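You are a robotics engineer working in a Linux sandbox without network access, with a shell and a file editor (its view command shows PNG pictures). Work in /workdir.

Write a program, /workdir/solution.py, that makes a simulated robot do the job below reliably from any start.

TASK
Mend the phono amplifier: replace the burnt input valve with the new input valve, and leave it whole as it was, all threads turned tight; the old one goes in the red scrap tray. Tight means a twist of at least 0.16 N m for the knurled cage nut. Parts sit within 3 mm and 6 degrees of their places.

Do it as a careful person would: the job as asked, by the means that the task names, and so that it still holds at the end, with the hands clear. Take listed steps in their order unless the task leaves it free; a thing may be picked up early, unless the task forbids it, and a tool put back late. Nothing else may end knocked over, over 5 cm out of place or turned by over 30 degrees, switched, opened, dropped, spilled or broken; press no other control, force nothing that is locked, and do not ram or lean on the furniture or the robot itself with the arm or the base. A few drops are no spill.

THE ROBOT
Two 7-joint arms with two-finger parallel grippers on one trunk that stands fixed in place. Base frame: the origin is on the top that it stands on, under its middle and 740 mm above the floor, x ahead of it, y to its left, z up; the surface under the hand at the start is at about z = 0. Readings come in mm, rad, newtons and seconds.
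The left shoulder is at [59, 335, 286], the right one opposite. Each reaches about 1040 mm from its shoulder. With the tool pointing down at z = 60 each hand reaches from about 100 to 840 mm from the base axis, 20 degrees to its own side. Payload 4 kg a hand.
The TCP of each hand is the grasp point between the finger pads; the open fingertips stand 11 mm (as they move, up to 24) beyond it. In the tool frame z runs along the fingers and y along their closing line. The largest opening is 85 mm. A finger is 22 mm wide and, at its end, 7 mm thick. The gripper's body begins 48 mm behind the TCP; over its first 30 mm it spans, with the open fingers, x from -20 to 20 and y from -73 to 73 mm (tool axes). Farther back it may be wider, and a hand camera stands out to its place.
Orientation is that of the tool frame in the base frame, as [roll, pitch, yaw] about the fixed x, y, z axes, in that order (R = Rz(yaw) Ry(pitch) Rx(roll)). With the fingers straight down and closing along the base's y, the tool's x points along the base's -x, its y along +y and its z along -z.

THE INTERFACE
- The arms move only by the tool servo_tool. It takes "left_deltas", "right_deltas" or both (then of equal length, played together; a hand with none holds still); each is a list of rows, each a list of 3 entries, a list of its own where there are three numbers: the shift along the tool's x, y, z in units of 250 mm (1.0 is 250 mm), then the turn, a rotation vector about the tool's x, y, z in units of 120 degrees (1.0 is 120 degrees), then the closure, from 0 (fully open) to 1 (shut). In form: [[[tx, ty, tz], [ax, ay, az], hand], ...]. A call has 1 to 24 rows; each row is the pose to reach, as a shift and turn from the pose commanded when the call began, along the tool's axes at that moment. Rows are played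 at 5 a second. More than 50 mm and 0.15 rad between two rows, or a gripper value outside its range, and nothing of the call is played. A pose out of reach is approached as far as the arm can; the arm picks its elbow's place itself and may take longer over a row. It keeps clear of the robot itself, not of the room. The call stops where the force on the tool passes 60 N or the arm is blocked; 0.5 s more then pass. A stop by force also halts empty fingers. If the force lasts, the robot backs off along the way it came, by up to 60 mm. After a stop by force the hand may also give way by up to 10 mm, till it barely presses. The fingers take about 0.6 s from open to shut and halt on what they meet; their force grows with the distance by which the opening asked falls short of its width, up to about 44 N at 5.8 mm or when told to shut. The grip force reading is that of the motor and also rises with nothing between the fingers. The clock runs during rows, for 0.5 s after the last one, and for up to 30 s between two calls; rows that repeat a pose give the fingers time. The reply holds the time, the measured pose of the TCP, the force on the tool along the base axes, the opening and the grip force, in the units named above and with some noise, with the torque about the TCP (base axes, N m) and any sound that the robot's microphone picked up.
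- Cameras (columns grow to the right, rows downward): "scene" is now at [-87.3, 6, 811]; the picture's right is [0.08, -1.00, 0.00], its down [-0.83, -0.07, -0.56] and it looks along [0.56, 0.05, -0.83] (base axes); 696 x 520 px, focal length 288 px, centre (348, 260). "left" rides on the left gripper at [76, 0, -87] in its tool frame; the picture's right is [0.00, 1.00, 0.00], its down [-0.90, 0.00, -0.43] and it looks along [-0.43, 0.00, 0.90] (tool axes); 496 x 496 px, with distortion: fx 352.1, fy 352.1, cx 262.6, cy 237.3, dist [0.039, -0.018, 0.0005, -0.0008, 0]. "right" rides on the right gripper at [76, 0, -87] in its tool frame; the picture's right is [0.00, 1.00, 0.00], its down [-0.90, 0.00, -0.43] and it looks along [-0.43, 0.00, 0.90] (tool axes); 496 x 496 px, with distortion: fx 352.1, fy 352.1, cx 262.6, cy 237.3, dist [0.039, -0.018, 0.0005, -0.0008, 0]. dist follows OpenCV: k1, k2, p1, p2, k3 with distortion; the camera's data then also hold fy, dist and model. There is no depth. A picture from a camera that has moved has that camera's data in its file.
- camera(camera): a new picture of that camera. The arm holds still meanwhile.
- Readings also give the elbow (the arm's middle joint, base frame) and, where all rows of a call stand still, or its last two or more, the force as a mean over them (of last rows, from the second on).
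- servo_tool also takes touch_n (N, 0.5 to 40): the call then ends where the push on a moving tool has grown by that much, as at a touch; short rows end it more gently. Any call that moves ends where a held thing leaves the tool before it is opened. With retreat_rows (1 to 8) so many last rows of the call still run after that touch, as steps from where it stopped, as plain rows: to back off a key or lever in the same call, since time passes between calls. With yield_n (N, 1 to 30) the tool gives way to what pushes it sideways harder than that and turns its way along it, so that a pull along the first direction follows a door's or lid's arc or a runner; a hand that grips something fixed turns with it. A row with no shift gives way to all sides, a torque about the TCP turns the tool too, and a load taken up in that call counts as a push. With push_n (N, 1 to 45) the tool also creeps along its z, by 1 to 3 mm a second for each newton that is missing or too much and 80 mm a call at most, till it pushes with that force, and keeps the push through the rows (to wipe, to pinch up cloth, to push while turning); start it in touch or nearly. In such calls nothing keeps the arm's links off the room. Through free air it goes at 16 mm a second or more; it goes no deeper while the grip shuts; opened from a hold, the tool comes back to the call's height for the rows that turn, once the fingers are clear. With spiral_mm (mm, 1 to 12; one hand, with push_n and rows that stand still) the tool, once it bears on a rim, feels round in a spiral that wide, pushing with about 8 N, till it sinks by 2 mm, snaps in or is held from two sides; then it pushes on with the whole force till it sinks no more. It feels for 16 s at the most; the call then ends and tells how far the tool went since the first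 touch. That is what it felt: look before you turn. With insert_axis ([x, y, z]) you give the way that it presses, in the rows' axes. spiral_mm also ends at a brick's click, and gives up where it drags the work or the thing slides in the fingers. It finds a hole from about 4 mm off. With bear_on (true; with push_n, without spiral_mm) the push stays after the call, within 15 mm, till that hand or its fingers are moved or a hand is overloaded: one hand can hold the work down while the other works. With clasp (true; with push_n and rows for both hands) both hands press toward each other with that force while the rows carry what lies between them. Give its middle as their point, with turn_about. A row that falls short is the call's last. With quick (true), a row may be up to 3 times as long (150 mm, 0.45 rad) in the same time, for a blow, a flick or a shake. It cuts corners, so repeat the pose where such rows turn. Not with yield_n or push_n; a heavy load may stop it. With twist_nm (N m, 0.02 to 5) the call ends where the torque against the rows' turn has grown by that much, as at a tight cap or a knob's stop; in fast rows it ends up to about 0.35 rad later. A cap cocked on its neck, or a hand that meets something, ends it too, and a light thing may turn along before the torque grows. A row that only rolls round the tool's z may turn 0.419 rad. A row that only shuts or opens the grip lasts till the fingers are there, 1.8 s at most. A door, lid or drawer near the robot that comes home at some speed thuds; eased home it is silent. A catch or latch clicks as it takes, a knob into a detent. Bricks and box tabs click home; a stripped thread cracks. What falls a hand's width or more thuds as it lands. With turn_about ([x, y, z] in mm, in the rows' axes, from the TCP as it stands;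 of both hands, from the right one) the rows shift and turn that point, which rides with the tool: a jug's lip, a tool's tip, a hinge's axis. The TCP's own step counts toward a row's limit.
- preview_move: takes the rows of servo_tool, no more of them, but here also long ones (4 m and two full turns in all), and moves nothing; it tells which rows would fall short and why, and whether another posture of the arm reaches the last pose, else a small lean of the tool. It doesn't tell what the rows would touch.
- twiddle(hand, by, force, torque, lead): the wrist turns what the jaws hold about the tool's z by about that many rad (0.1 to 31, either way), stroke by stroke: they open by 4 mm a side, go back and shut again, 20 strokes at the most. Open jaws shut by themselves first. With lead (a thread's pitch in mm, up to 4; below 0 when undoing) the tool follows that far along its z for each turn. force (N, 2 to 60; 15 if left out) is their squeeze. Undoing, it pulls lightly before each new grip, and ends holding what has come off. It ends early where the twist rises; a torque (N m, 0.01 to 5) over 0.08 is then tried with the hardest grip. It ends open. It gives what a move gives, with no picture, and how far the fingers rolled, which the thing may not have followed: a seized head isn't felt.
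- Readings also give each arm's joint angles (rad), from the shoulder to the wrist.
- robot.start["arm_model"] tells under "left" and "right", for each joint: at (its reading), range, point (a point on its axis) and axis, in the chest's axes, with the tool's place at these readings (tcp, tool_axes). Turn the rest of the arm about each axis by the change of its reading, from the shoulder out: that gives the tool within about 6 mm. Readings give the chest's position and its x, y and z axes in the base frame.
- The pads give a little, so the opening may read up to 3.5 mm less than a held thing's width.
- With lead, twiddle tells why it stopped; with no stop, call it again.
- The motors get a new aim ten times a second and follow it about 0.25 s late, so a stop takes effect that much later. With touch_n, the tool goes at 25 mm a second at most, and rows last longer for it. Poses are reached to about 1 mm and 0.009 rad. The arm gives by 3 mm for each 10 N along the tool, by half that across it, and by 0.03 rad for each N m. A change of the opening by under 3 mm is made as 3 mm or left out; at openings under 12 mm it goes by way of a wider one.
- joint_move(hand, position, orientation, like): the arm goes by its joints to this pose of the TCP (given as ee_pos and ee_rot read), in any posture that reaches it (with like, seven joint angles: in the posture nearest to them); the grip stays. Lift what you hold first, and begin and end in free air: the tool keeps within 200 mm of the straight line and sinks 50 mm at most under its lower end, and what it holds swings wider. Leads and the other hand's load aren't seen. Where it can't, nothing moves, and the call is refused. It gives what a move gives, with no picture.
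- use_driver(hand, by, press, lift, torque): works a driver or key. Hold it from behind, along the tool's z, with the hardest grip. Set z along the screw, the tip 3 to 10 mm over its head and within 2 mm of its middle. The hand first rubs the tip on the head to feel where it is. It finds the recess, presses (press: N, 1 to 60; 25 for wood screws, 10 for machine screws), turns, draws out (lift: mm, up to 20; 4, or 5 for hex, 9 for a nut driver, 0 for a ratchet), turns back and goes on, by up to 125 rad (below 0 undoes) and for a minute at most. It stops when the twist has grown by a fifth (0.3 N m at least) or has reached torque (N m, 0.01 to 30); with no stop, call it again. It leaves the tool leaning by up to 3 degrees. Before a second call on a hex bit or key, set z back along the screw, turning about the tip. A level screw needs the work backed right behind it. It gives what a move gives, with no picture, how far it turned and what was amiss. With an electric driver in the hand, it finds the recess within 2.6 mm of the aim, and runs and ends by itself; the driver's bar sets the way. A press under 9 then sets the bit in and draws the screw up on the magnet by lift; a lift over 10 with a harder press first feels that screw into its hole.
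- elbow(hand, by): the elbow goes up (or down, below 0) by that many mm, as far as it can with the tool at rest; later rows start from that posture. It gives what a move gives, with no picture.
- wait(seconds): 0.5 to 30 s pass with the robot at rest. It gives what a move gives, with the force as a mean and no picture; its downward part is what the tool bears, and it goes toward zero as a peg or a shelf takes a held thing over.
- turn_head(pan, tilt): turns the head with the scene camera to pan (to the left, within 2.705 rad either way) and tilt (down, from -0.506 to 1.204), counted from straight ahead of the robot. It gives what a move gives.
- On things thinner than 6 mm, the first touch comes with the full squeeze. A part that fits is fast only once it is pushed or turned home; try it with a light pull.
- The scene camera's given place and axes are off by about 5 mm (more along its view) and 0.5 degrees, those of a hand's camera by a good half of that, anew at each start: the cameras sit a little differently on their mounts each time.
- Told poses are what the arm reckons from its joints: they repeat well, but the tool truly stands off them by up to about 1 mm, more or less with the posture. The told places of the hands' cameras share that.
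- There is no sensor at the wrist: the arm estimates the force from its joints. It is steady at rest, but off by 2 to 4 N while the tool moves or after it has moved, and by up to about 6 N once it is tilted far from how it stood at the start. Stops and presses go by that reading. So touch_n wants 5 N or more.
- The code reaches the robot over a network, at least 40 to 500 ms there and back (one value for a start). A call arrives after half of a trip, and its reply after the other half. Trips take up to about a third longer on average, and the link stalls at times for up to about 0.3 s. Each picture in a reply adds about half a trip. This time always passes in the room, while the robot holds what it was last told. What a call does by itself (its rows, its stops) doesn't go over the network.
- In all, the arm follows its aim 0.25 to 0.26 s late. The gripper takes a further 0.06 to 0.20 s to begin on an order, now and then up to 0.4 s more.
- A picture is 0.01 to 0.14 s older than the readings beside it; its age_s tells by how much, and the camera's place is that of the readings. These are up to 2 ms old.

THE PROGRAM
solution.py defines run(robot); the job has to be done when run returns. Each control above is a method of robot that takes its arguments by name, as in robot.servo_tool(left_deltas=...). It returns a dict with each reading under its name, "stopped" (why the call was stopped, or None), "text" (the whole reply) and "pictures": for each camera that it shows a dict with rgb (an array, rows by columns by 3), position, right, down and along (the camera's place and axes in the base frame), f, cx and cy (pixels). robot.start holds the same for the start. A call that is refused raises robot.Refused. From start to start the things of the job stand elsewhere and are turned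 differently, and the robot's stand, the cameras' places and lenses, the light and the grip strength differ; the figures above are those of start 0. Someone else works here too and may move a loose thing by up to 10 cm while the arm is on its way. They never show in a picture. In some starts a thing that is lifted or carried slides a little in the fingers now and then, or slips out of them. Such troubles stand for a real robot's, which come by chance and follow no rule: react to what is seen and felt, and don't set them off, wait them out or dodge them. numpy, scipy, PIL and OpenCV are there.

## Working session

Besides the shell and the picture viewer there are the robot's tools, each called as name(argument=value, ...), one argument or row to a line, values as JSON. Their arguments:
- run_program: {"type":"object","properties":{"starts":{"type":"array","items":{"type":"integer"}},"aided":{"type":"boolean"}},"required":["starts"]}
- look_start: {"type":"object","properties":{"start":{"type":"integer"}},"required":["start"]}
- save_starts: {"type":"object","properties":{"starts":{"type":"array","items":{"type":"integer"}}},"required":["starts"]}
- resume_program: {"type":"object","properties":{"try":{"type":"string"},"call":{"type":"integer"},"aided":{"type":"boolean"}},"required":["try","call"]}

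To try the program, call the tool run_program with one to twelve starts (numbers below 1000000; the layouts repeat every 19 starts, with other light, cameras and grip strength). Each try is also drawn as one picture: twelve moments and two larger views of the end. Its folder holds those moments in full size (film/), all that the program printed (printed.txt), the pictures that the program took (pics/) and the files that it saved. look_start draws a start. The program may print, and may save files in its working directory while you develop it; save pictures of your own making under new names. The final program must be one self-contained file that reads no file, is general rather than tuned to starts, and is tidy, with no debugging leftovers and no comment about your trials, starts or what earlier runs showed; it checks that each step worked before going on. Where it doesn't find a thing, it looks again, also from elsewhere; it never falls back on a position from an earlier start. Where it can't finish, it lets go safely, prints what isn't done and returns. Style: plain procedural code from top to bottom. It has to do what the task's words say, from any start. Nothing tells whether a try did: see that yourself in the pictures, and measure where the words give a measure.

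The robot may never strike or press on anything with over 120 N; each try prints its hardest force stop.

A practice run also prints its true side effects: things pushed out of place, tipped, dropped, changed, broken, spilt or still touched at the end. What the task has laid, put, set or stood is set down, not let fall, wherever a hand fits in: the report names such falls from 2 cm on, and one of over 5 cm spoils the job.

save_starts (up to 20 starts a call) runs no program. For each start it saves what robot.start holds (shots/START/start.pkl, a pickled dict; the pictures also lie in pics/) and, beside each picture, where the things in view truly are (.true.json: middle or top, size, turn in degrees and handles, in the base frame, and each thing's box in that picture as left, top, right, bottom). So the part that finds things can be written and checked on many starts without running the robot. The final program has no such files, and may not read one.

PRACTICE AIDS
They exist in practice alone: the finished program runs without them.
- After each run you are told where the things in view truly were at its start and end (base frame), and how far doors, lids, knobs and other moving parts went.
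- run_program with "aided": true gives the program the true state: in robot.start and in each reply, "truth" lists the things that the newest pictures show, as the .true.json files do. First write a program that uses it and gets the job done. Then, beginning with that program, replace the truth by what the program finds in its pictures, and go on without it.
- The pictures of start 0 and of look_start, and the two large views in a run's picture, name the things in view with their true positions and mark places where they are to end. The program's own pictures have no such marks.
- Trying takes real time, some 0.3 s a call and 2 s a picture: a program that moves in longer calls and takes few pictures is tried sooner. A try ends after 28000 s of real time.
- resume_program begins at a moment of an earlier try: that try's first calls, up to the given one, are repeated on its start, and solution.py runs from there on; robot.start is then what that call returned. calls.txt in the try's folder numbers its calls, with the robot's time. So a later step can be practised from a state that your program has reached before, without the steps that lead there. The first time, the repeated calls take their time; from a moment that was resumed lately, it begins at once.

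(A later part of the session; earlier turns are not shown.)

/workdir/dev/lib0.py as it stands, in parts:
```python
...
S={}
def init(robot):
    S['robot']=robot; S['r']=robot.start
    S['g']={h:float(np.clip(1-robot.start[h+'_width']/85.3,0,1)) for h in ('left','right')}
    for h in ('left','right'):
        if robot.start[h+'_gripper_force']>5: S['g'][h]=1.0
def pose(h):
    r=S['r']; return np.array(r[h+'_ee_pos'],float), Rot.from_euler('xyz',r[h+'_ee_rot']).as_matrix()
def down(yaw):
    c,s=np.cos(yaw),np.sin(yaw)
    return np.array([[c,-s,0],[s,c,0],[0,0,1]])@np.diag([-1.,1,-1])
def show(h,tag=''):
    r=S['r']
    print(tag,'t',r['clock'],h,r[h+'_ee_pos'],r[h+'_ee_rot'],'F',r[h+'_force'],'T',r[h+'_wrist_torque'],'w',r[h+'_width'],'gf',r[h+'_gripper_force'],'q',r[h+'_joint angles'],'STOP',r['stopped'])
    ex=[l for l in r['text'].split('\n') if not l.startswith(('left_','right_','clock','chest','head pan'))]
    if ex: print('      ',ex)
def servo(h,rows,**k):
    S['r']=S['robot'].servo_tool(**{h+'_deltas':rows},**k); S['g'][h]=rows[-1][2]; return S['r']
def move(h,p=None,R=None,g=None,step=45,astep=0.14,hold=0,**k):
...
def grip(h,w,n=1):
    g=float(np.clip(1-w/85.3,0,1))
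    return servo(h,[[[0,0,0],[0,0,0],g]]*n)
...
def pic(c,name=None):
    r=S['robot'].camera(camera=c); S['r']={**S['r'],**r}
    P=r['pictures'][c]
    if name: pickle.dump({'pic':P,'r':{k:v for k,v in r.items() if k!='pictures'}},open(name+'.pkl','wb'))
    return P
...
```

run_program(
  starts=[0],
  aided=true,
)

```text
start 0: the program ran to its end; ended at 93 s after 28 calls; force stops 0; side effects: none; picture: runs/003_start0/film.png
truly, at the start (base frame, mm): phono amplifier chassis middle [448.0, -60.0, 74.0], turned 63.0 degrees; valve retainer bar middle [468.0, -70.0, 119.0], turned 63.0 degrees; valve cage middle [468.0, -70.0, 93.0], turned 63.0 degrees; output valve middle [468.0, -70.0, 87.0], turned 63.0 degrees; output valve middle [491.0, -26.0, 87.0], turned 63.0 degrees; new input valve middle [574.0, 61.0, 21.0], turned 63.0 degrees; valve shield middle [445.0, -115.0, 85.0], turned 63.0 degrees; knurled cage nut middle [427.0, -148.0, 134.0], turned 63.0 degrees; knurled cage nut middle [508.0, 8.0, 134.0], turned 63.0 degrees; red scrap tray top [606.0, 166.0, 15.0], turned 44.0 degrees; phono amplifier leaflet middle [296.0, 240.0, 133.0], turned 44.0 degrees; scrap tray middle [606.0, 166.0, 25.0], turned 44.0 degrees; beige work board middle [429.0, -25.0, 10.0], turned 44.0 degrees; synth lead plug middle [678.0, 349.0, 7.0], turned 45.0 degrees
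truly, at the end (base frame, mm): phono amplifier chassis middle [448.0, -60.0, 74.0], turned 63.0 degrees; valve retainer bar middle [468.0, -70.0, 119.0], turned 63.0 degrees; valve cage middle [468.0, -70.0, 93.0], turned 63.0 degrees; output valve middle [468.0, -70.0, 87.0], turned 63.0 degrees; output valve middle [491.0, -26.0, 87.0], turned 63.0 degrees; new input valve middle [574.0, 61.0, 21.0], turned 63.0 degrees; valve shield middle [445.0, -115.0, 85.0], turned 63.0 degrees; knurled cage nut middle [427.0, -148.0, 134.0], turned 63.0 degrees; knurled cage nut middle [508.0, 8.0, 134.0], turned 63.0 degrees; red scrap tray top [606.0, 166.0, 15.0], turned 44.0 degrees; beige work board middle [429.0, -25.0, 10.0], turned 44.0 degrees; scrap tray middle [606.0, 166.0, 25.0], turned 44.0 degrees; phono amplifier leaflet middle [296.0, 240.0, 133.0], turned 44.0 degrees
01] w 85.3 gf 0.0 q [0.972, 0.651, 0.29, 1.056, -0.597, 1.485, -1.478] STOP None
       ["right joints allow a turn about the tool's z of: [1.745, -5.411]"]
[372.24977744 161.04104405 210.32490839]
 t 25.9 right [372.4, 161.5, 210.9] [-3.138, 0.428, -0.799] F [-1.7, 1.9, 1.8] T [-0.34, -0.12, 0.1] w 85.3 gf 0.0 q [0.934, 0.71, 0.291, 1.244, -0.642, 1.299, -1.299] STOP None
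       ["right joints allow a turn about the tool's z of: [1.92, -5.411]"]
[447.00817548 270.76880682 300.32490839]
 t 29.5 right [437.6, 255.9, 288.1] [-3.138, 0.426, -0.805] F [1.7, 0.4, 0.8] T [-0.16, 0.26, 0.27] w 85.3 gf 0.0 q [0.819, 1.152, 0.264, 0.042, -0.71, 1.894, -1.77] STOP None
       ['right hand out of reach, approached as far as the arm can: row 4 (row 4: joint 4 at its end (1 is at the shoulder); short by 21.0 mm and 0.0 rad)', "right joints allow a turn about the tool's z of: [1.222, -4.712]"]
[465.76395148 251.34663221 210.32490839]
 t 32.0 right [464.9, 251.3, 210.6] [3.141, 0.43, -0.803] F [0.4, 0.3, 0.8] T [-0.12, 0.17, 0.2] w 85.3 gf 0.0 q [0.817, 1.136, 0.253, 0.342, -0.661, 1.679, -1.581] STOP None
       ["right joints allow a turn about the tool's z of: [1.396, -4.712]"]
[435.44584698 -70.         208.34207917]
 t 47.6 right [435.6, -70.4, 208.9] [3.138, 0.125, -3.141] F [-2.4, 0.5, -0.6] T [-0.09, -0.25, -0.01] w 85.3 gf 0.1 q [0.213, 0.454, -0.628, 1.717, 0.417, 0.995, 2.142] STOP None
[453.2207238  -99.00596273 208.34207917]
 t 61.6 right [453.6, -99.2, 208.2] [-3.14, 0.126, -2.042] F [-2.6, 1.2, 0.6] T [-0.24, -0.23, 0.15] w 85.3 gf 0.0 q [1.08, 0.466, 0.867, 1.758, -0.518, 1.038, -2.065] STOP None
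[420.39397965 -45.74352108 199.71493898]
 t 73.2 right [420.8, -45.7, 199.0] [3.141, 0.321, 2.669] F [-0.8, -0.2, 0.5] T [-0.12, -0.05, 0.09] w 85.3 gf 0.1 q [0.433, 0.499, -0.641, 1.744, 0.709, 1.077, 1.285] STOP None
[ 482.77789615 -110.60193597  204.55082773]
 t 82.0 right [482.4, -110.4, 204.8] [3.138, 0.223, -1.22] F [-1.3, 1.2, -0.2] T [-0.4, -0.19, -0.08] w 85.3 gf 0.1 q [0.785, 0.552, 0.709, 1.602, -0.607, 1.225, -1.119] STOP None
[487.22378467 -79.79500752 211.05081237]
 t 85.0 right [487.2, -79.1, 210.9] [3.14, 0.026, -0.471] F [0.0, -0.7, 0.9] T [0.02, 0.01, 0.07] w 85.3 gf 0.1 q [0.778, 0.548, 0.426, 1.471, -0.255, 1.194, -0.78] STOP None
[460.62079299 -49.72579537 211.05081237]
 t 91.9 right [460.8, -49.6, 211.2] [3.141, 0.03, 1.92] F [-1.2, 0.8, 0.3] T [-0.16, -0.15, -0.01] w 85.3 gf 0.1 q [0.199, 0.623, -0.724, 1.471, 0.452, 1.227, 0.93] STOP None
```

```bash
cd /workdir; cat > dev/mont.py <<'E'
import sys,glob
from PIL import Image, ImageDraw
# mont.py cols scale rot files...
cols=int(sys.argv[1]);sc=float(sys.argv[2]);rot=int(sys.argv[3]);fs=sys.argv[4:]
ims=[Image.open(f).convert('RGB') for f in fs]
w=int(max(i.width for i in ims)*sc);h=int(max(i.height for i in ims)*sc)
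W=Image.new('RGB',(w*cols,h*((len(ims)+cols-1)//cols)))
for k,i in enumerate(ims):
    i=i.rotate(rot).resize((int(i.width*sc),int(i.height*sc)),Image.BICUBIC)
    ImageDraw.Draw(i).text((3,3),fs[k][-32:],fill=(255,255,0))
    W.paste(i,(w*(k%cols),h*(k//cols)))
W.save('/tmp/m.png')
E
ls runs/003_start0/pics/*right.png; python3 dev/mont.py 2 2 180 $(ls runs/003_start0/pics/*right.png | sed -n '2p;3p;5p;7p')
```

```text
runs/003_start0/pics/000_right.png
runs/003_start0/pics/004_right.png
runs/003_start0/pics/006_right.png
runs/003_start0/pics/008_right.png
runs/003_start0/pics/011_right.png
runs/003_start0/pics/013_right.png
runs/003_start0/pics/016_right.png
runs/003_start0/pics/018_right.png
runs/003_start0/pics/023_right.png
runs/003_start0/pics/026_right.png
runs/003_start0/pics/029_right.png
runs/003_start0/pics/032_right.png
runs/003_start0/pics/034_right.png
runs/003_start0/pics/037_right.png
```

View /tmp/m.png

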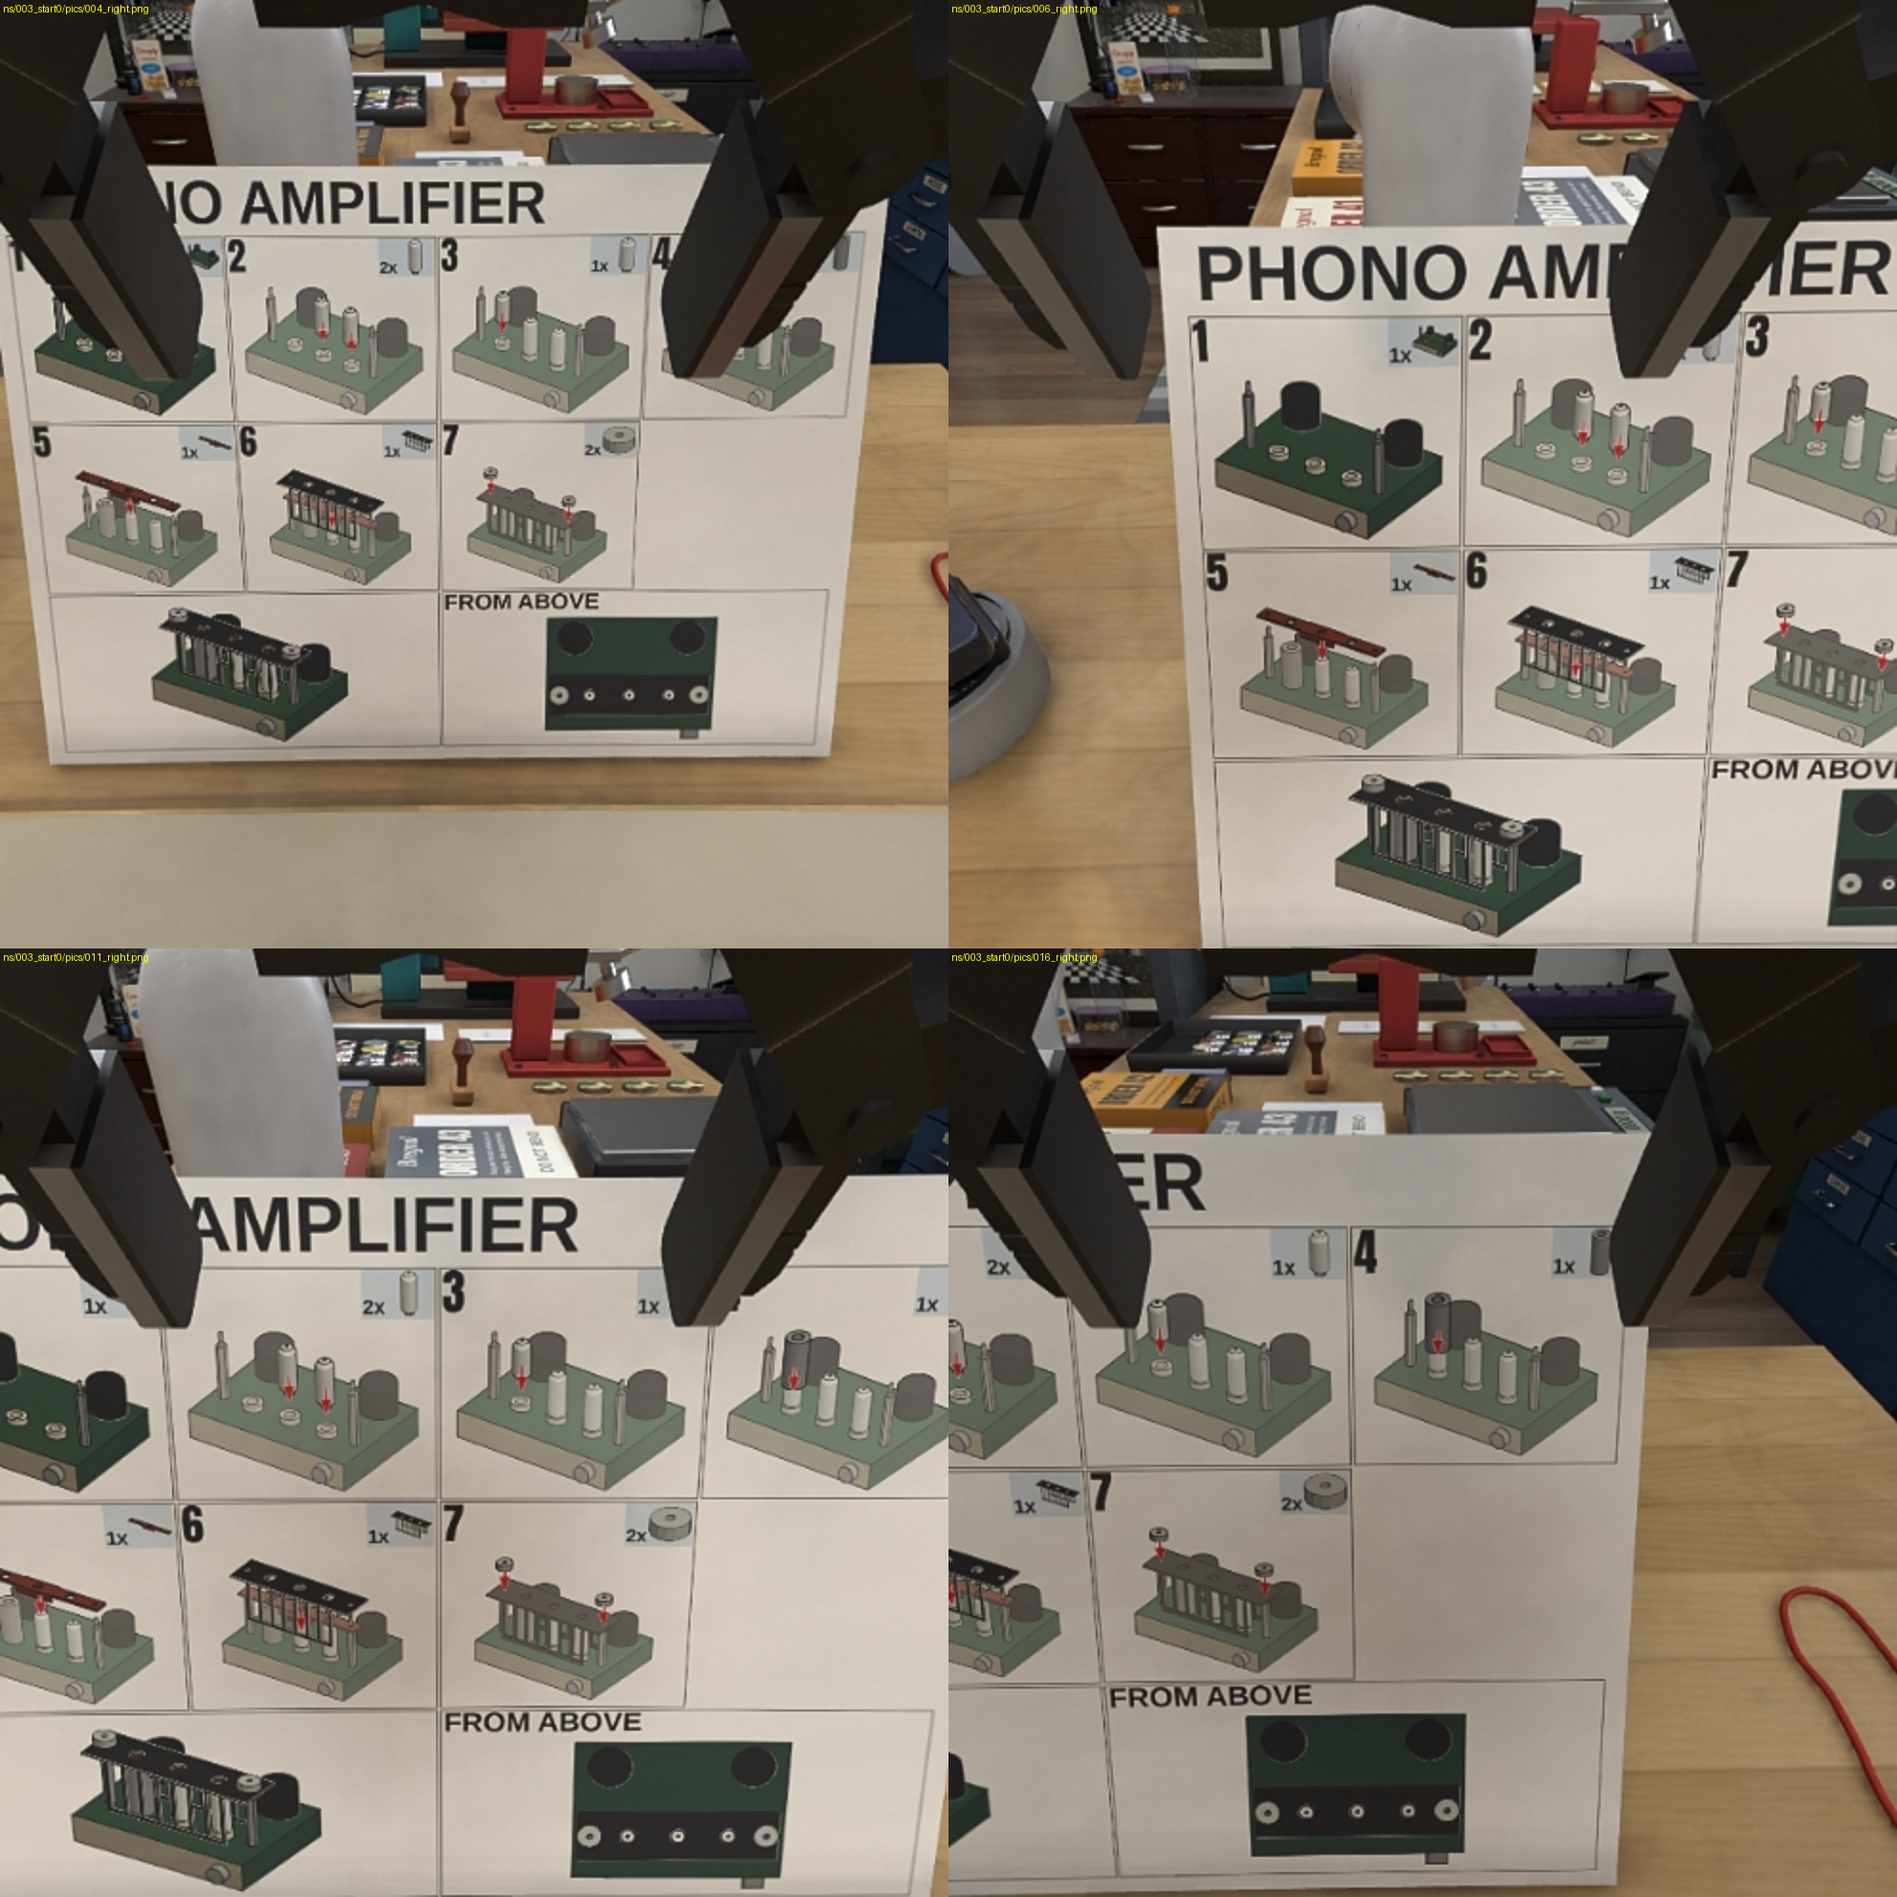

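```bash
cd /workdir; python3 dev/mont.py 3 1.35 180 $(ls runs/003_start0/pics/*right.png | tail -6)
```

```text
(no output)
```

View /tmp/m.png

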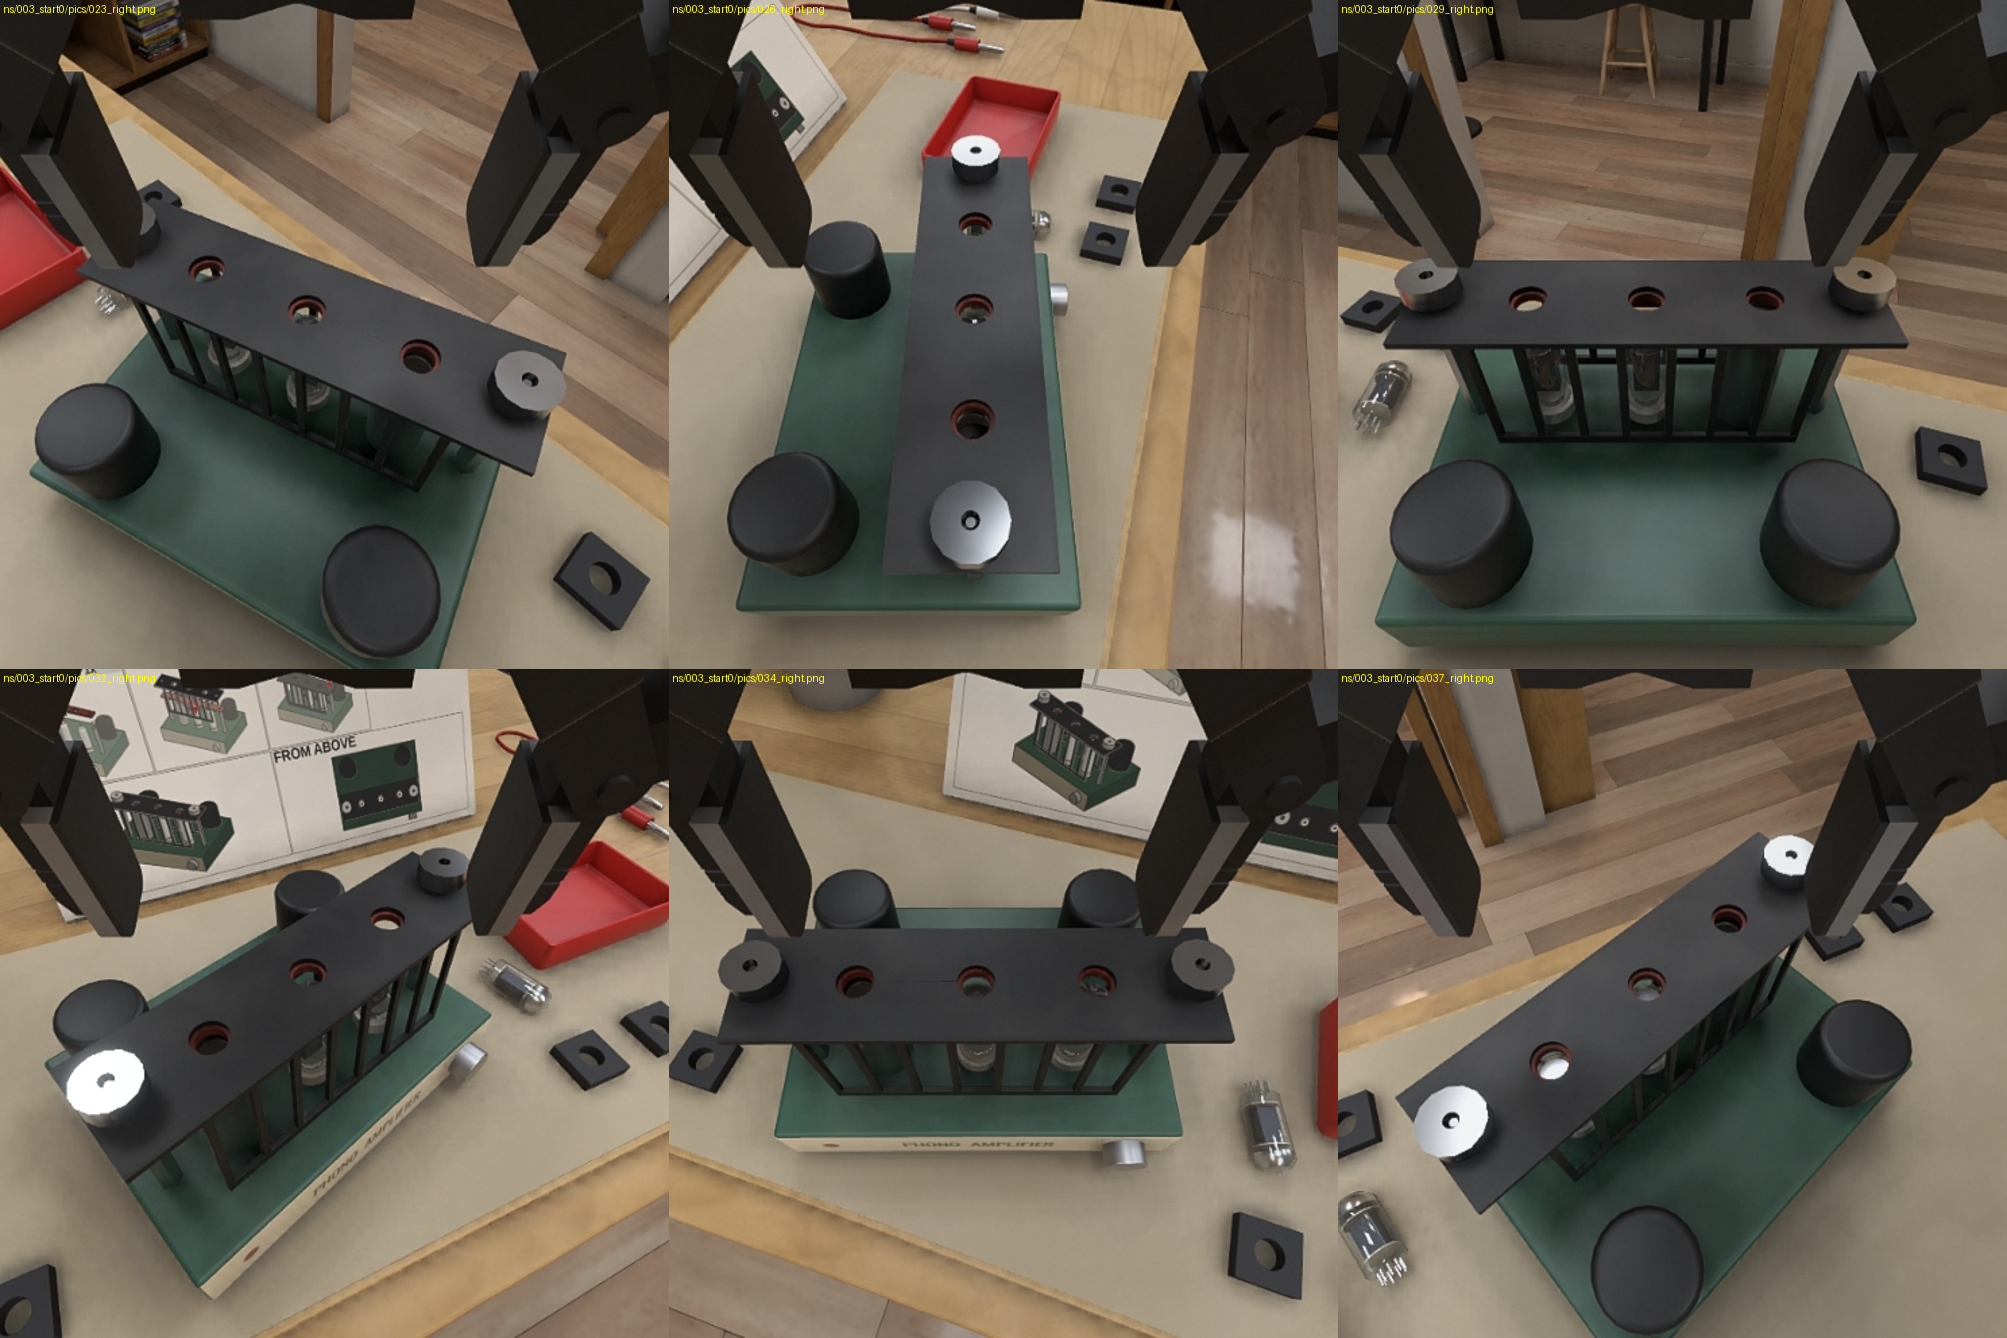

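```bash
cd /workdir/dev; cat >> lib0.py <<'E'
def jm(h,p,R,**k):
    S['r']=S['robot'].joint_move(hand=h,position=[float(x) for x in p],orientation=Rot.from_matrix(R).as_euler('xyz').tolist(),**k); return S['r']
def tw(h,**k):
    S['r']=S['robot'].twiddle(hand=h,**k); S['g'][h]=float(np.clip(1-S['r'][h+'_width']/85.3,0,1))
    if S['r'][h+'_gripper_force']>4: S['g'][h]=min(1,S['g'][h]+0.05)
    return S['r']
def tr(names=None):
    for t in S['r'].get('truth',[]):
        if 'centre' in t and (names is None or any(n in t['name'] for n in names)): print('    TRUE',t['name'],t['centre'],t.get('yaw'),t.get('tilt'),t.get('foot_top_z'),{k:v for k,v in t.items() if k not in('name','centre','yaw','tilt','foot_top_z','box','size')})
E
cat > e1.py <<'E'
def run(robot):
    init(robot)
    move('left',[450,520,450])
    h='right'
    move(h,[300,-200,200]);move(h,[300,-200,50],down(0))
    for w in (85,60,54,40,30,24,20,10,0):
        grip(h,w); show(h,'w%d'%w)
        move(h,[300,-200,10],step=3,touch_n=6); show(h,'touch')
        S['r']=robot.wait(seconds=0.6); show(h,'wait')
        move(h,[300,-200,45])
    grip(h,40)
    move(h,[300,-200,220])
    move(h,[427,-148,200]); move(h,[427,-148,200]);show(h); pic(h)
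    move(h,[427,-148,153]); show(h); move(h,[427,-148,153]); show(h); pic(h)
    grip(h,20); show(h,'grip'); pic(h)
    tw(h,by=-31,lead=-1.0); show(h,'tw'); pic(h); tr(['nut'])
E
cat lib0.py e1.py > ../solution.py
```

```text
(no output)
```

run_program(
  starts=[0],
  aided=true,
)

```text
start 0: the program ran to its end; ended at 149 s after 51 calls; force stops 0; side effects: none; picture: runs/004_start0/film.png
truly, at the start (base frame, mm): phono amplifier chassis middle [448.0, -60.0, 74.0], turned 63.0 degrees; valve retainer bar middle [468.0, -70.0, 119.0], turned 63.0 degrees; valve cage middle [468.0, -70.0, 93.0], turned 63.0 degrees; output valve middle [468.0, -70.0, 87.0], turned 63.0 degrees; output valve middle [491.0, -26.0, 87.0], turned 63.0 degrees; new input valve middle [574.0, 61.0, 21.0], turned 63.0 degrees; valve shield middle [445.0, -115.0, 85.0], turned 63.0 degrees; knurled cage nut middle [427.0, -148.0, 134.0], turned 63.0 degrees; knurled cage nut middle [508.0, 8.0, 134.0], turned 63.0 degrees; red scrap tray top [606.0, 166.0, 15.0], turned 44.0 degrees; phono amplifier leaflet middle [296.0, 240.0, 133.0], turned 44.0 degrees; scrap tray middle [606.0, 166.0, 25.0], turned 44.0 degrees; beige work board middle [429.0, -25.0, 10.0], turned 44.0 degrees; synth lead plug middle [678.0, 349.0, 7.0], turned 45.0 degrees
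truly, at the end (base frame, mm): phono amplifier chassis middle [448.0, -60.0, 74.0], turned 63.0 degrees; valve retainer bar middle [468.0, -70.0, 119.0], turned 63.0 degrees; valve cage middle [468.0, -70.0, 93.0], turned 63.0 degrees; output valve middle [468.0, -70.0, 87.0], turned 63.0 degrees; output valve middle [491.0, -26.0, 87.0], turned 63.0 degrees; new input valve middle [574.0, 61.0, 21.0], turned 63.0 degrees; valve shield middle [445.0, -115.0, 85.0], turned 63.0 degrees; knurled cage nut middle [427.0, -148.0, 136.0], turned 137.0 degrees; knurled cage nut middle [508.0, 8.0, 134.0], turned 63.0 degrees; red scrap tray top [606.0, 166.0, 15.0], turned 44.0 degrees; beige work board middle [429.0, -25.0, 10.0], turned 44.0 degrees; scrap tray middle [606.0, 166.0, 25.0], turned 44.0 degrees; phono amplifier leaflet middle [296.0, 240.0, 133.0], turned 44.0 degrees
7] T [-0.46, 0.05, 0.17] w 10.5 gf 0.0 q [0.442, 0.517, -0.066, 2.414, 0.15, 0.215, 2.496] STOP None
w0 t 60.8 right [299.4, -200.7, 44.9] [3.14, 0.0, -3.142] F [-1.7, -0.1, 0.8] T [0.0, -0.17, -0.13] w 0.0 gf 31.1 q [0.428, 0.483, -0.08, 2.41, 0.148, 0.251, 2.499] STOP None
       ["right joints allow a turn about the tool's z of: [6.283, -1.745]"]
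touch t 63.0 right [300.1, -200.4, 35.1] [3.14, 0.0, -3.142] F [0.0, 1.2, 1.9] T [-0.17, 0.14, 0.15] w 0.0 gf 33.0 q [0.436, 0.518, -0.07, 2.416, 0.161, 0.211, 2.487] STOP stopped in row 6 (right hand): the force on the tool changed by as much as was asked; the commanded pose now lies on the row's line, as far along as the tool got
       ["right joints allow a turn about the tool's z of: [6.283, -1.745]", "stopped in row 6 (right hand): the force on the tool changed by as much as was asked; the commanded pose now lies on the row's line, as far along as the tool got"]
wait t 64.6 right [300.0, -200.5, 35.1] [3.14, 0.0, -3.142] F [-0.1, 1.2, 1.7] T [-0.18, 0.14, 0.14] w 0.0 gf 31.6 q [0.436, 0.518, -0.07, 2.416, 0.161, 0.211, 2.487] STOP None
 t 72.4 right [427.3, -148.2, 200.5] [3.14, 0.002, -3.141] F [-1.1, 1.0, 0.9] T [-0.12, -0.15, 0.13] w 40.0 gf 0.1 q [0.332, 0.361, -0.166, 1.787, 0.068, 0.998, 2.618] STOP None
       ["right joints allow a turn about the tool's z of: [6.283, -1.571]"]
 t 74.5 right [426.4, -148.7, 153.4] [-3.142, 0.0, -3.141] F [-0.6, 1.9, 0.1] T [-0.26, 0.1, 0.12] w 40.0 gf 0.0 q [0.333, 0.431, -0.166, 1.862, 0.091, 0.855, 2.597] STOP None
       ["right joints allow a turn about the tool's z of: [6.283, -1.571]"]
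 t 75.8 right [427.5, -147.8, 152.2] [3.14, 0.0, -3.141] F [-0.1, 1.5, -0.1] T [-0.18, 0.12, 0.11] w 40.0 gf 0.1 q [0.335, 0.435, -0.166, 1.861, 0.091, 0.853, 2.595] STOP None
       ["right joints allow a turn about the tool's z of: [6.283, -1.571]"]
grip t 78.3 right [427.5, -148.0, 152.3] [-3.142, 0.0, 3.138] F [-0.8, 0.6, 0.0] T [-0.11, 0.02, 0.05] w 22.7 gf 16.5 q [0.337, 0.435, -0.166, 1.861, 0.093, 0.853, 2.592] STOP None
       ["right joints allow a turn about the tool's z of: [6.283, -1.571]"]
tw t 147.6 right [427.1, -148.0, 155.0] [-3.138, 0.005, -1.922] F [-2.3, 2.3, -0.4] T [-0.37, -0.01, -0.05] w 34.3 gf 0.1 q [-0.312, 0.834, -1.318, 1.843, 0.881, 1.199, 3.063] STOP None
       ['fingers rolled: -13.788', 'strokes: 5']
    TRUE knurled cage nut [427.0, -148.0, 136.0] 137.0 0 [130.0, 142.0] {}
    TRUE knurled cage nut [508.0, 8.0, 134.0] 63.0 0 [128.0, 140.0] {}
```

```bash
cd /workdir; grep -E '^(wait|w[0-9])' runs/004_start0/printed.txt | cut -c1-140; python3 dev/mont.py 4 1 180 $(ls runs/004_start0/pics/*right.png | tail -4)
```

```text
w85 t 8.5 right [300.2, -199.6, 50.0] [3.141, 0.0, -3.142] F [-1.1, -0.3, 1.2] T [-0.04, 0.01, 0.23] w 85.3 gf 0.0 q [0.463, 0.464, -0.037, 
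wait t 13.4 right [300.6, -199.9, 22.0] [3.141, 0.0, -3.142] F [-0.3, 1.3, 1.2] T [-0.28, 0.2, 0.13] w 85.3 gf 0.2 q [0.471, 0.562, -0.024, 
w60 t 16.2 right [299.7, -200.3, 44.9] [3.141, 0.0, -3.142] F [-0.8, -0.3, 1.6] T [0.0, 0.07, -0.22] w 60.5 gf 0.1 q [0.456, 0.483, -0.044, 
wait t 20.4 right [299.9, -199.9, 29.9] [3.141, 0.0, -3.142] F [-0.1, 2.0, -0.9] T [-0.46, 0.2, 0.09] w 60.5 gf 0.0 q [0.464, 0.534, -0.035,
w54 t 23.0 right [300.2, -200.4, 44.9] [3.141, 0.0, -3.142] F [-1.6, 0.0, -0.3] T [-0.17, -0.13, -0.18] w 54.3 gf 0.0 q [0.45, 0.483, -0.052
wait t 26.9 right [300.3, -200.4, 31.2] [3.141, 0.0, -3.142] F [-0.2, 1.0, -0.4] T [-0.21, 0.13, -0.01] w 54.3 gf 0.1 q [0.457, 0.531, -0.04
w40 t 29.5 right [299.8, -199.6, 45.1] [3.141, 0.0, -3.142] F [-0.7, 1.7, -0.7] T [-0.22, 0.0, -0.11] w 40.5 gf 0.1 q [0.447, 0.482, -0.058,
wait t 33.2 right [300.2, -199.7, 33.4] [3.141, 0.0, -3.142] F [0.5, -0.4, 1.5] T [0.0, 0.2, -0.04] w 40.5 gf 0.1 q [0.454, 0.522, -0.049, 2
w30 t 35.8 right [298.9, -199.9, 44.5] [3.141, 0.0, -3.142] F [-0.2, 2.0, -0.3] T [-0.26, 0.08, -0.17] w 30.5 gf 0.2 q [0.445, 0.483, -0.063
wait t 39.5 right [300.2, -200.2, 34.5] [3.141, 0.0, -3.142] F [0.0, 1.7, 0.6] T [-0.26, 0.02, 0.09] w 30.5 gf 0.1 q [0.449, 0.518, -0.054, 
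w24 t 42.1 right [299.9, -200.3, 45.0] [3.141, 0.0, -3.142] F [-3.0, 1.0, 0.9] T [0.01, -0.3, -0.06] w 24.3 gf 0.1 q [0.438, 0.483, -0.068, 
wait t 45.9 right [299.9, -199.3, 35.0] [3.141, 0.0, -3.142] F [-2.4, 0.3, -0.4] T [0.12, -0.23, 0.04] w 24.3 gf 0.1 q [0.449, 0.518, -0.058
w20 t 48.5 right [299.6, -200.5, 44.8] [3.141, 0.0, -3.142] F [-1.5, 0.0, 0.1] T [-0.03, -0.12, -0.11] w 20.5 gf 0.0 q [0.435, 0.483, -0.073
wait t 52.1 right [300.2, -200.2, 35.3] [3.141, 0.0, -3.142] F [-1.9, 1.7, 0.3] T [-0.37, -0.25, 0.19] w 20.5 gf 0.1 q [0.443, 0.517, -0.063
w10 t 54.7 right [299.9, -200.5, 44.9] [3.14, 0.0, -3.142] F [-1.5, 1.0, -0.2] T [-0.19, -0.18, 0.01] w 10.5 gf 0.1 q [0.431, 0.483, -0.077,
wait t 58.3 right [300.2, -199.4, 35.5] [3.14, 0.0, -3.142] F [-1.0, 2.5, 0.7] T [-0.46, 0.05, 0.17] w 10.5 gf 0.0 q [0.442, 0.517, -0.066, 
w0 t 60.8 right [299.4, -200.7, 44.9] [3.14, 0.0, -3.142] F [-1.7, -0.1, 0.8] T [0.0, -0.17, -0.13] w 0.0 gf 31.1 q [0.428, 0.483, -0.08, 2.
wait t 64.6 right [300.0, -200.5, 35.1] [3.14, 0.0, -3.142] F [-0.1, 1.2, 1.7] T [-0.18, 0.14, 0.14] w 0.0 gf 31.6 q [0.436, 0.518, -0.07, 2
```

View /tmp/m.png

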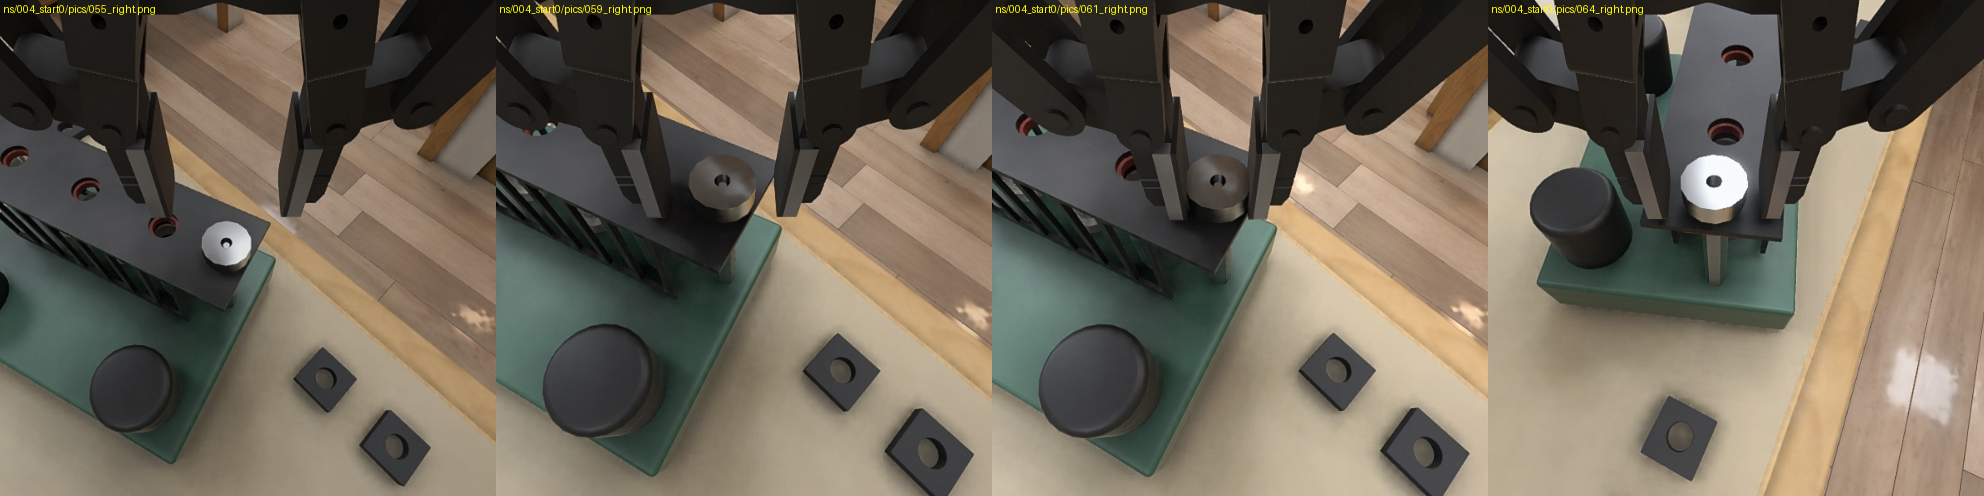

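```bash
cd /workdir/dev; python3 - <<'E'
s=open('lib0.py').read()
a=s.index("def show(");b=s.index("def servo(")
s=s[:a]+'''def show(h,tag=''):
    r=S['r']; R=pose(h)[1]
    ex=[l for l in r['text'].split('\\n') if l and not l.startswith(('left_','right_','clock','chest','head pan')) and 'joints allow' not in l]
    print(tag,'t%.0f'%r['clock'],r[h+'_ee_pos'],'yaw%.1f'%np.degrees(np.arctan2(-R[0,1],R[1,1])),'F',r[h+'_force'],'Tz',r[h+'_wrist_torque'][2],'w',r[h+'_width'],'gf',r[h+'_gripper_force'],'q7',r[h+'_joint angles'][6],[e[:170] for e in ex] or '')
'''+s[b:]
open('lib0.py','w').write(s)
E
cat > e1.py <<'E'
def run(robot):
    init(robot)
    h='right'
    for i in range(6):
        tw(h,by=-31,lead=-1.0); show(h,'tw'); pic(h); tr(['nut'])
        if S['r'][h+'_width']<26: break
    print(S['r'].keys())
    move(h,pose(h)[0]+[0,0,25],step=10); show(h); pic(h); tr(['nut'])
E
cat lib0.py e1.py > ../solution.py
```

```text
(no output)
```

resume_program(
  try="runs/004_start0",
  call=51,
  aided=true,
)

```text
start 0: the program ran to its end; ended at 284 s after 6 calls; force stops 0; side effects: ph nut0 is still touched; picture: runs/005_start0/film.png
truly, at the start (base frame, mm): phono amplifier chassis middle [448.0, -60.0, 74.0], turned 63.0 degrees; valve retainer bar middle [468.0, -70.0, 119.0], turned 63.0 degrees; valve cage middle [468.0, -70.0, 93.0], turned 63.0 degrees; output valve middle [468.0, -70.0, 87.0], turned 63.0 degrees; output valve middle [491.0, -26.0, 87.0], turned 63.0 degrees; new input valve middle [574.0, 61.0, 21.0], turned 63.0 degrees; valve shield middle [445.0, -115.0, 85.0], turned 63.0 degrees; knurled cage nut middle [427.0, -148.0, 134.0], turned 63.0 degrees; knurled cage nut middle [508.0, 8.0, 134.0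], turned 63.0 degrees; red scrap tray top [606.0, 166.0, 15.0], turned 44.0 degrees; phono amplifier leaflet middle [296.0, 240.0, 133.0], turned 44.0 degrees; scrap tray middle [606.0, 166.0, 25.0], turned 44.0 degrees; beige work board middle [429.0, -25.0, 10.0], turned 44.0 degrees; synth lead plug middle [678.0, 349.0, 7.0], turned 45.0 degrees
truly, at the end (base frame, mm): phono amplifier chassis middle [448.0, -60.0, 74.0], turned 63.0 degrees; valve retainer bar middle [468.0, -71.0, 119.0], turned 63.0 degrees; valve cage middle [468.0, -71.0, 93.0], turned 63.0 degrees; output valve middle [468.0, -70.0, 87.0], turned 63.0 degrees; output valve middle [491.0, -26.0, 87.0], turned 63.0 degrees; new input valve middle [574.0, 61.0, 21.0], turned 63.0 degrees; valve shield middle [445.0, -115.0, 85.0], turned 63.0 degrees; knurled cage nut middle [427.0, -148.0, 169.0], turned 137.0 degrees; knurled cage nut middle [508.0, 8.0, 134.0], turned 63.0 degrees; red scrap tray top [606.0, 166.0, 15.0], turned 44.0 degrees; beige work board middle [429.0, -25.0, 10.0], turned 44.0 degrees; scrap tray middle [606.0, 166.0, 25.0], turned 44.0 degrees; phono amplifier leaflet middle [296.0, 240.0, 133.0], turned 44.0 degrees
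tw t215 [427.5, -148.0, 156.7] yaw70.0 F [-0.5, 1.9, 1.4] Tz 0.02 w 34.3 gf 0.0 q7 3.06 ['fingers rolled: -12.566', 'strokes: 5']
    TRUE knurled cage nut [427.0, -148.0, 137.0] 137.0 0 [131.0, 143.0] {}
    TRUE knurled cage nut [508.0, 8.0, 134.0] 63.0 0 [128.0, 140.0] {}
tw t281 [426.9, -148.5, 164.1] yaw70.0 F [-1.4, 0.4, -1.5] Tz -0.09 w 21.9 gf 43.1 q7 3.007 ['fingers rolled: -12.566', 'strokes: 5', 'stopped: it has come off its thread and is still held']
    TRUE knurled cage nut [427.0, -149.0, 144.0] 137.0 1 [138.0, 150.0] {}
    TRUE knurled cage nut [508.0, 8.0, 134.0] 63.0 0 [128.0, 140.0] {}
dict_keys(['stopped', 'text', 'clock', 'left_ee_pos', 'left_ee_rot', 'left_force', 'left_wrist_torque', 'left_width', 'left_gripper_force', 'left_joint angles', 'left_elbow', 'right_ee_pos', 'right_ee_rot', 'right_force', 'right_wrist_torque', 'right_width', 'right_gripper_force', 'right_joint angles', 'right_elbow', 'chest position', 'chest axes', 'head pan, tilt', 'fingers rolled', 'strokes', 'truth', 'pictures', 'taken'])
 t283 [427.2, -147.9, 189.4] yaw70.0 F [-1.2, 3.3, 1.6] Tz -0.01 w 21.9 gf 27.3 q7 2.998 
    TRUE knurled cage nut [427.0, -148.0, 169.0] 137.0 1 [162.0, 175.0] {}
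    TRUE knurled cage nut [508.0, 8.0, 134.0] 63.0 0 [128.0, 140.0] {}
```

```bash
cd /workdir/dev; cat > e1.py <<'E'
def B(u,v,z): 
    a=np.radians(44); return np.array([429+u*np.cos(a)-v*np.sin(a),-25+u*np.sin(a)+v*np.cos(a),z])
def A(u,v,z):
    a=np.radians(62.6); return np.array([467.7+u*np.cos(a)-v*np.sin(a),-70.2+u*np.sin(a)+v*np.cos(a),z])
def go(h,p,R=None):
    move(h,p,R); move(h,p,R)
def setdown(h,p,R,w):
    move(h,[p[0],p[1],pose(h)[0][2]],R); move(h,p+[0,0,8],R); move(h,p-[0,0,6],step=2,touch_n=5); show(h,'set')
    grip(h,w); move(h,[p[0],p[1],230]); 
def views(h,R):
    for u in (-50,0,50):
        move(h,A(u,0,185),R); pic(h)
def run(robot):
    init(robot); S['g']['right']=0.8
    h='right'; Ra=down(np.radians(62.6))
    pic(h)
    move(h,pose(h)[0]+[0,0,20])
    setdown(h,B(-320,-110,37),None,40)
    go(h,A(88,0,200),Ra); go(h,A(88,0,154))
    for i in range(6):
        tw(h,by=-31,lead=-0.75); show(h,'tw')
        if S['r'][h+'_width']<26: break
    S['g'][h]=0.8
    move(h,pose(h)[0]+[0,0,45],step=10)
    setdown(h,B(-320,-60,37),None,75)
    views(h,Ra); tr(['nut','cage'])
    go(h,A(0,0,135),Ra); grip(h,48); show(h,'cage'); pic(h)
    move(h,A(0,0,215),step=10); show(h,'up'); pic(h); tr(['cage','bar'])
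    Rb=down(np.radians(134))
    setdown(h,B(-250,20,135-48),Rb,75); pic(h); tr(['cage','bar'])
    grip(h,50)
    views(h,Ra)
    go(h,A(0,0,135),Ra); grip(h,22); show(h,'bar'); pic(h)
    move(h,A(0,0,180),step=10); show(h,'up'); pic(h); tr(['bar','shield'])
    setdown(h,B(-180,40,37),Rb,50); pic(h); tr(['bar'])
    views(h,Ra)
    go(h,A(-50,0,120),Ra); grip(h,27); show(h,'shield'); pic(h)
    move(h,A(-50,0,200),step=10); show(h,'up'); pic(h); tr(['shield','burnt'])
    setdown(h,B(-320,10,120-42),Ra,50); pic(h); tr(['shield'])
    views(h,Ra)
    go(h,A(-50,0,112),Ra); grip(h,17); show(h,'valve'); pic(h)
    for z in (114,116,119,122,126):
        move(h,A(-50,0,z),step=2); show(h,'pull')
    move(h,A(-50,0,185),step=10); show(h,'up'); pic(h); tr(['burnt'])
E
cat lib0.py e1.py > ../solution.py
```

```text
(no output)
```

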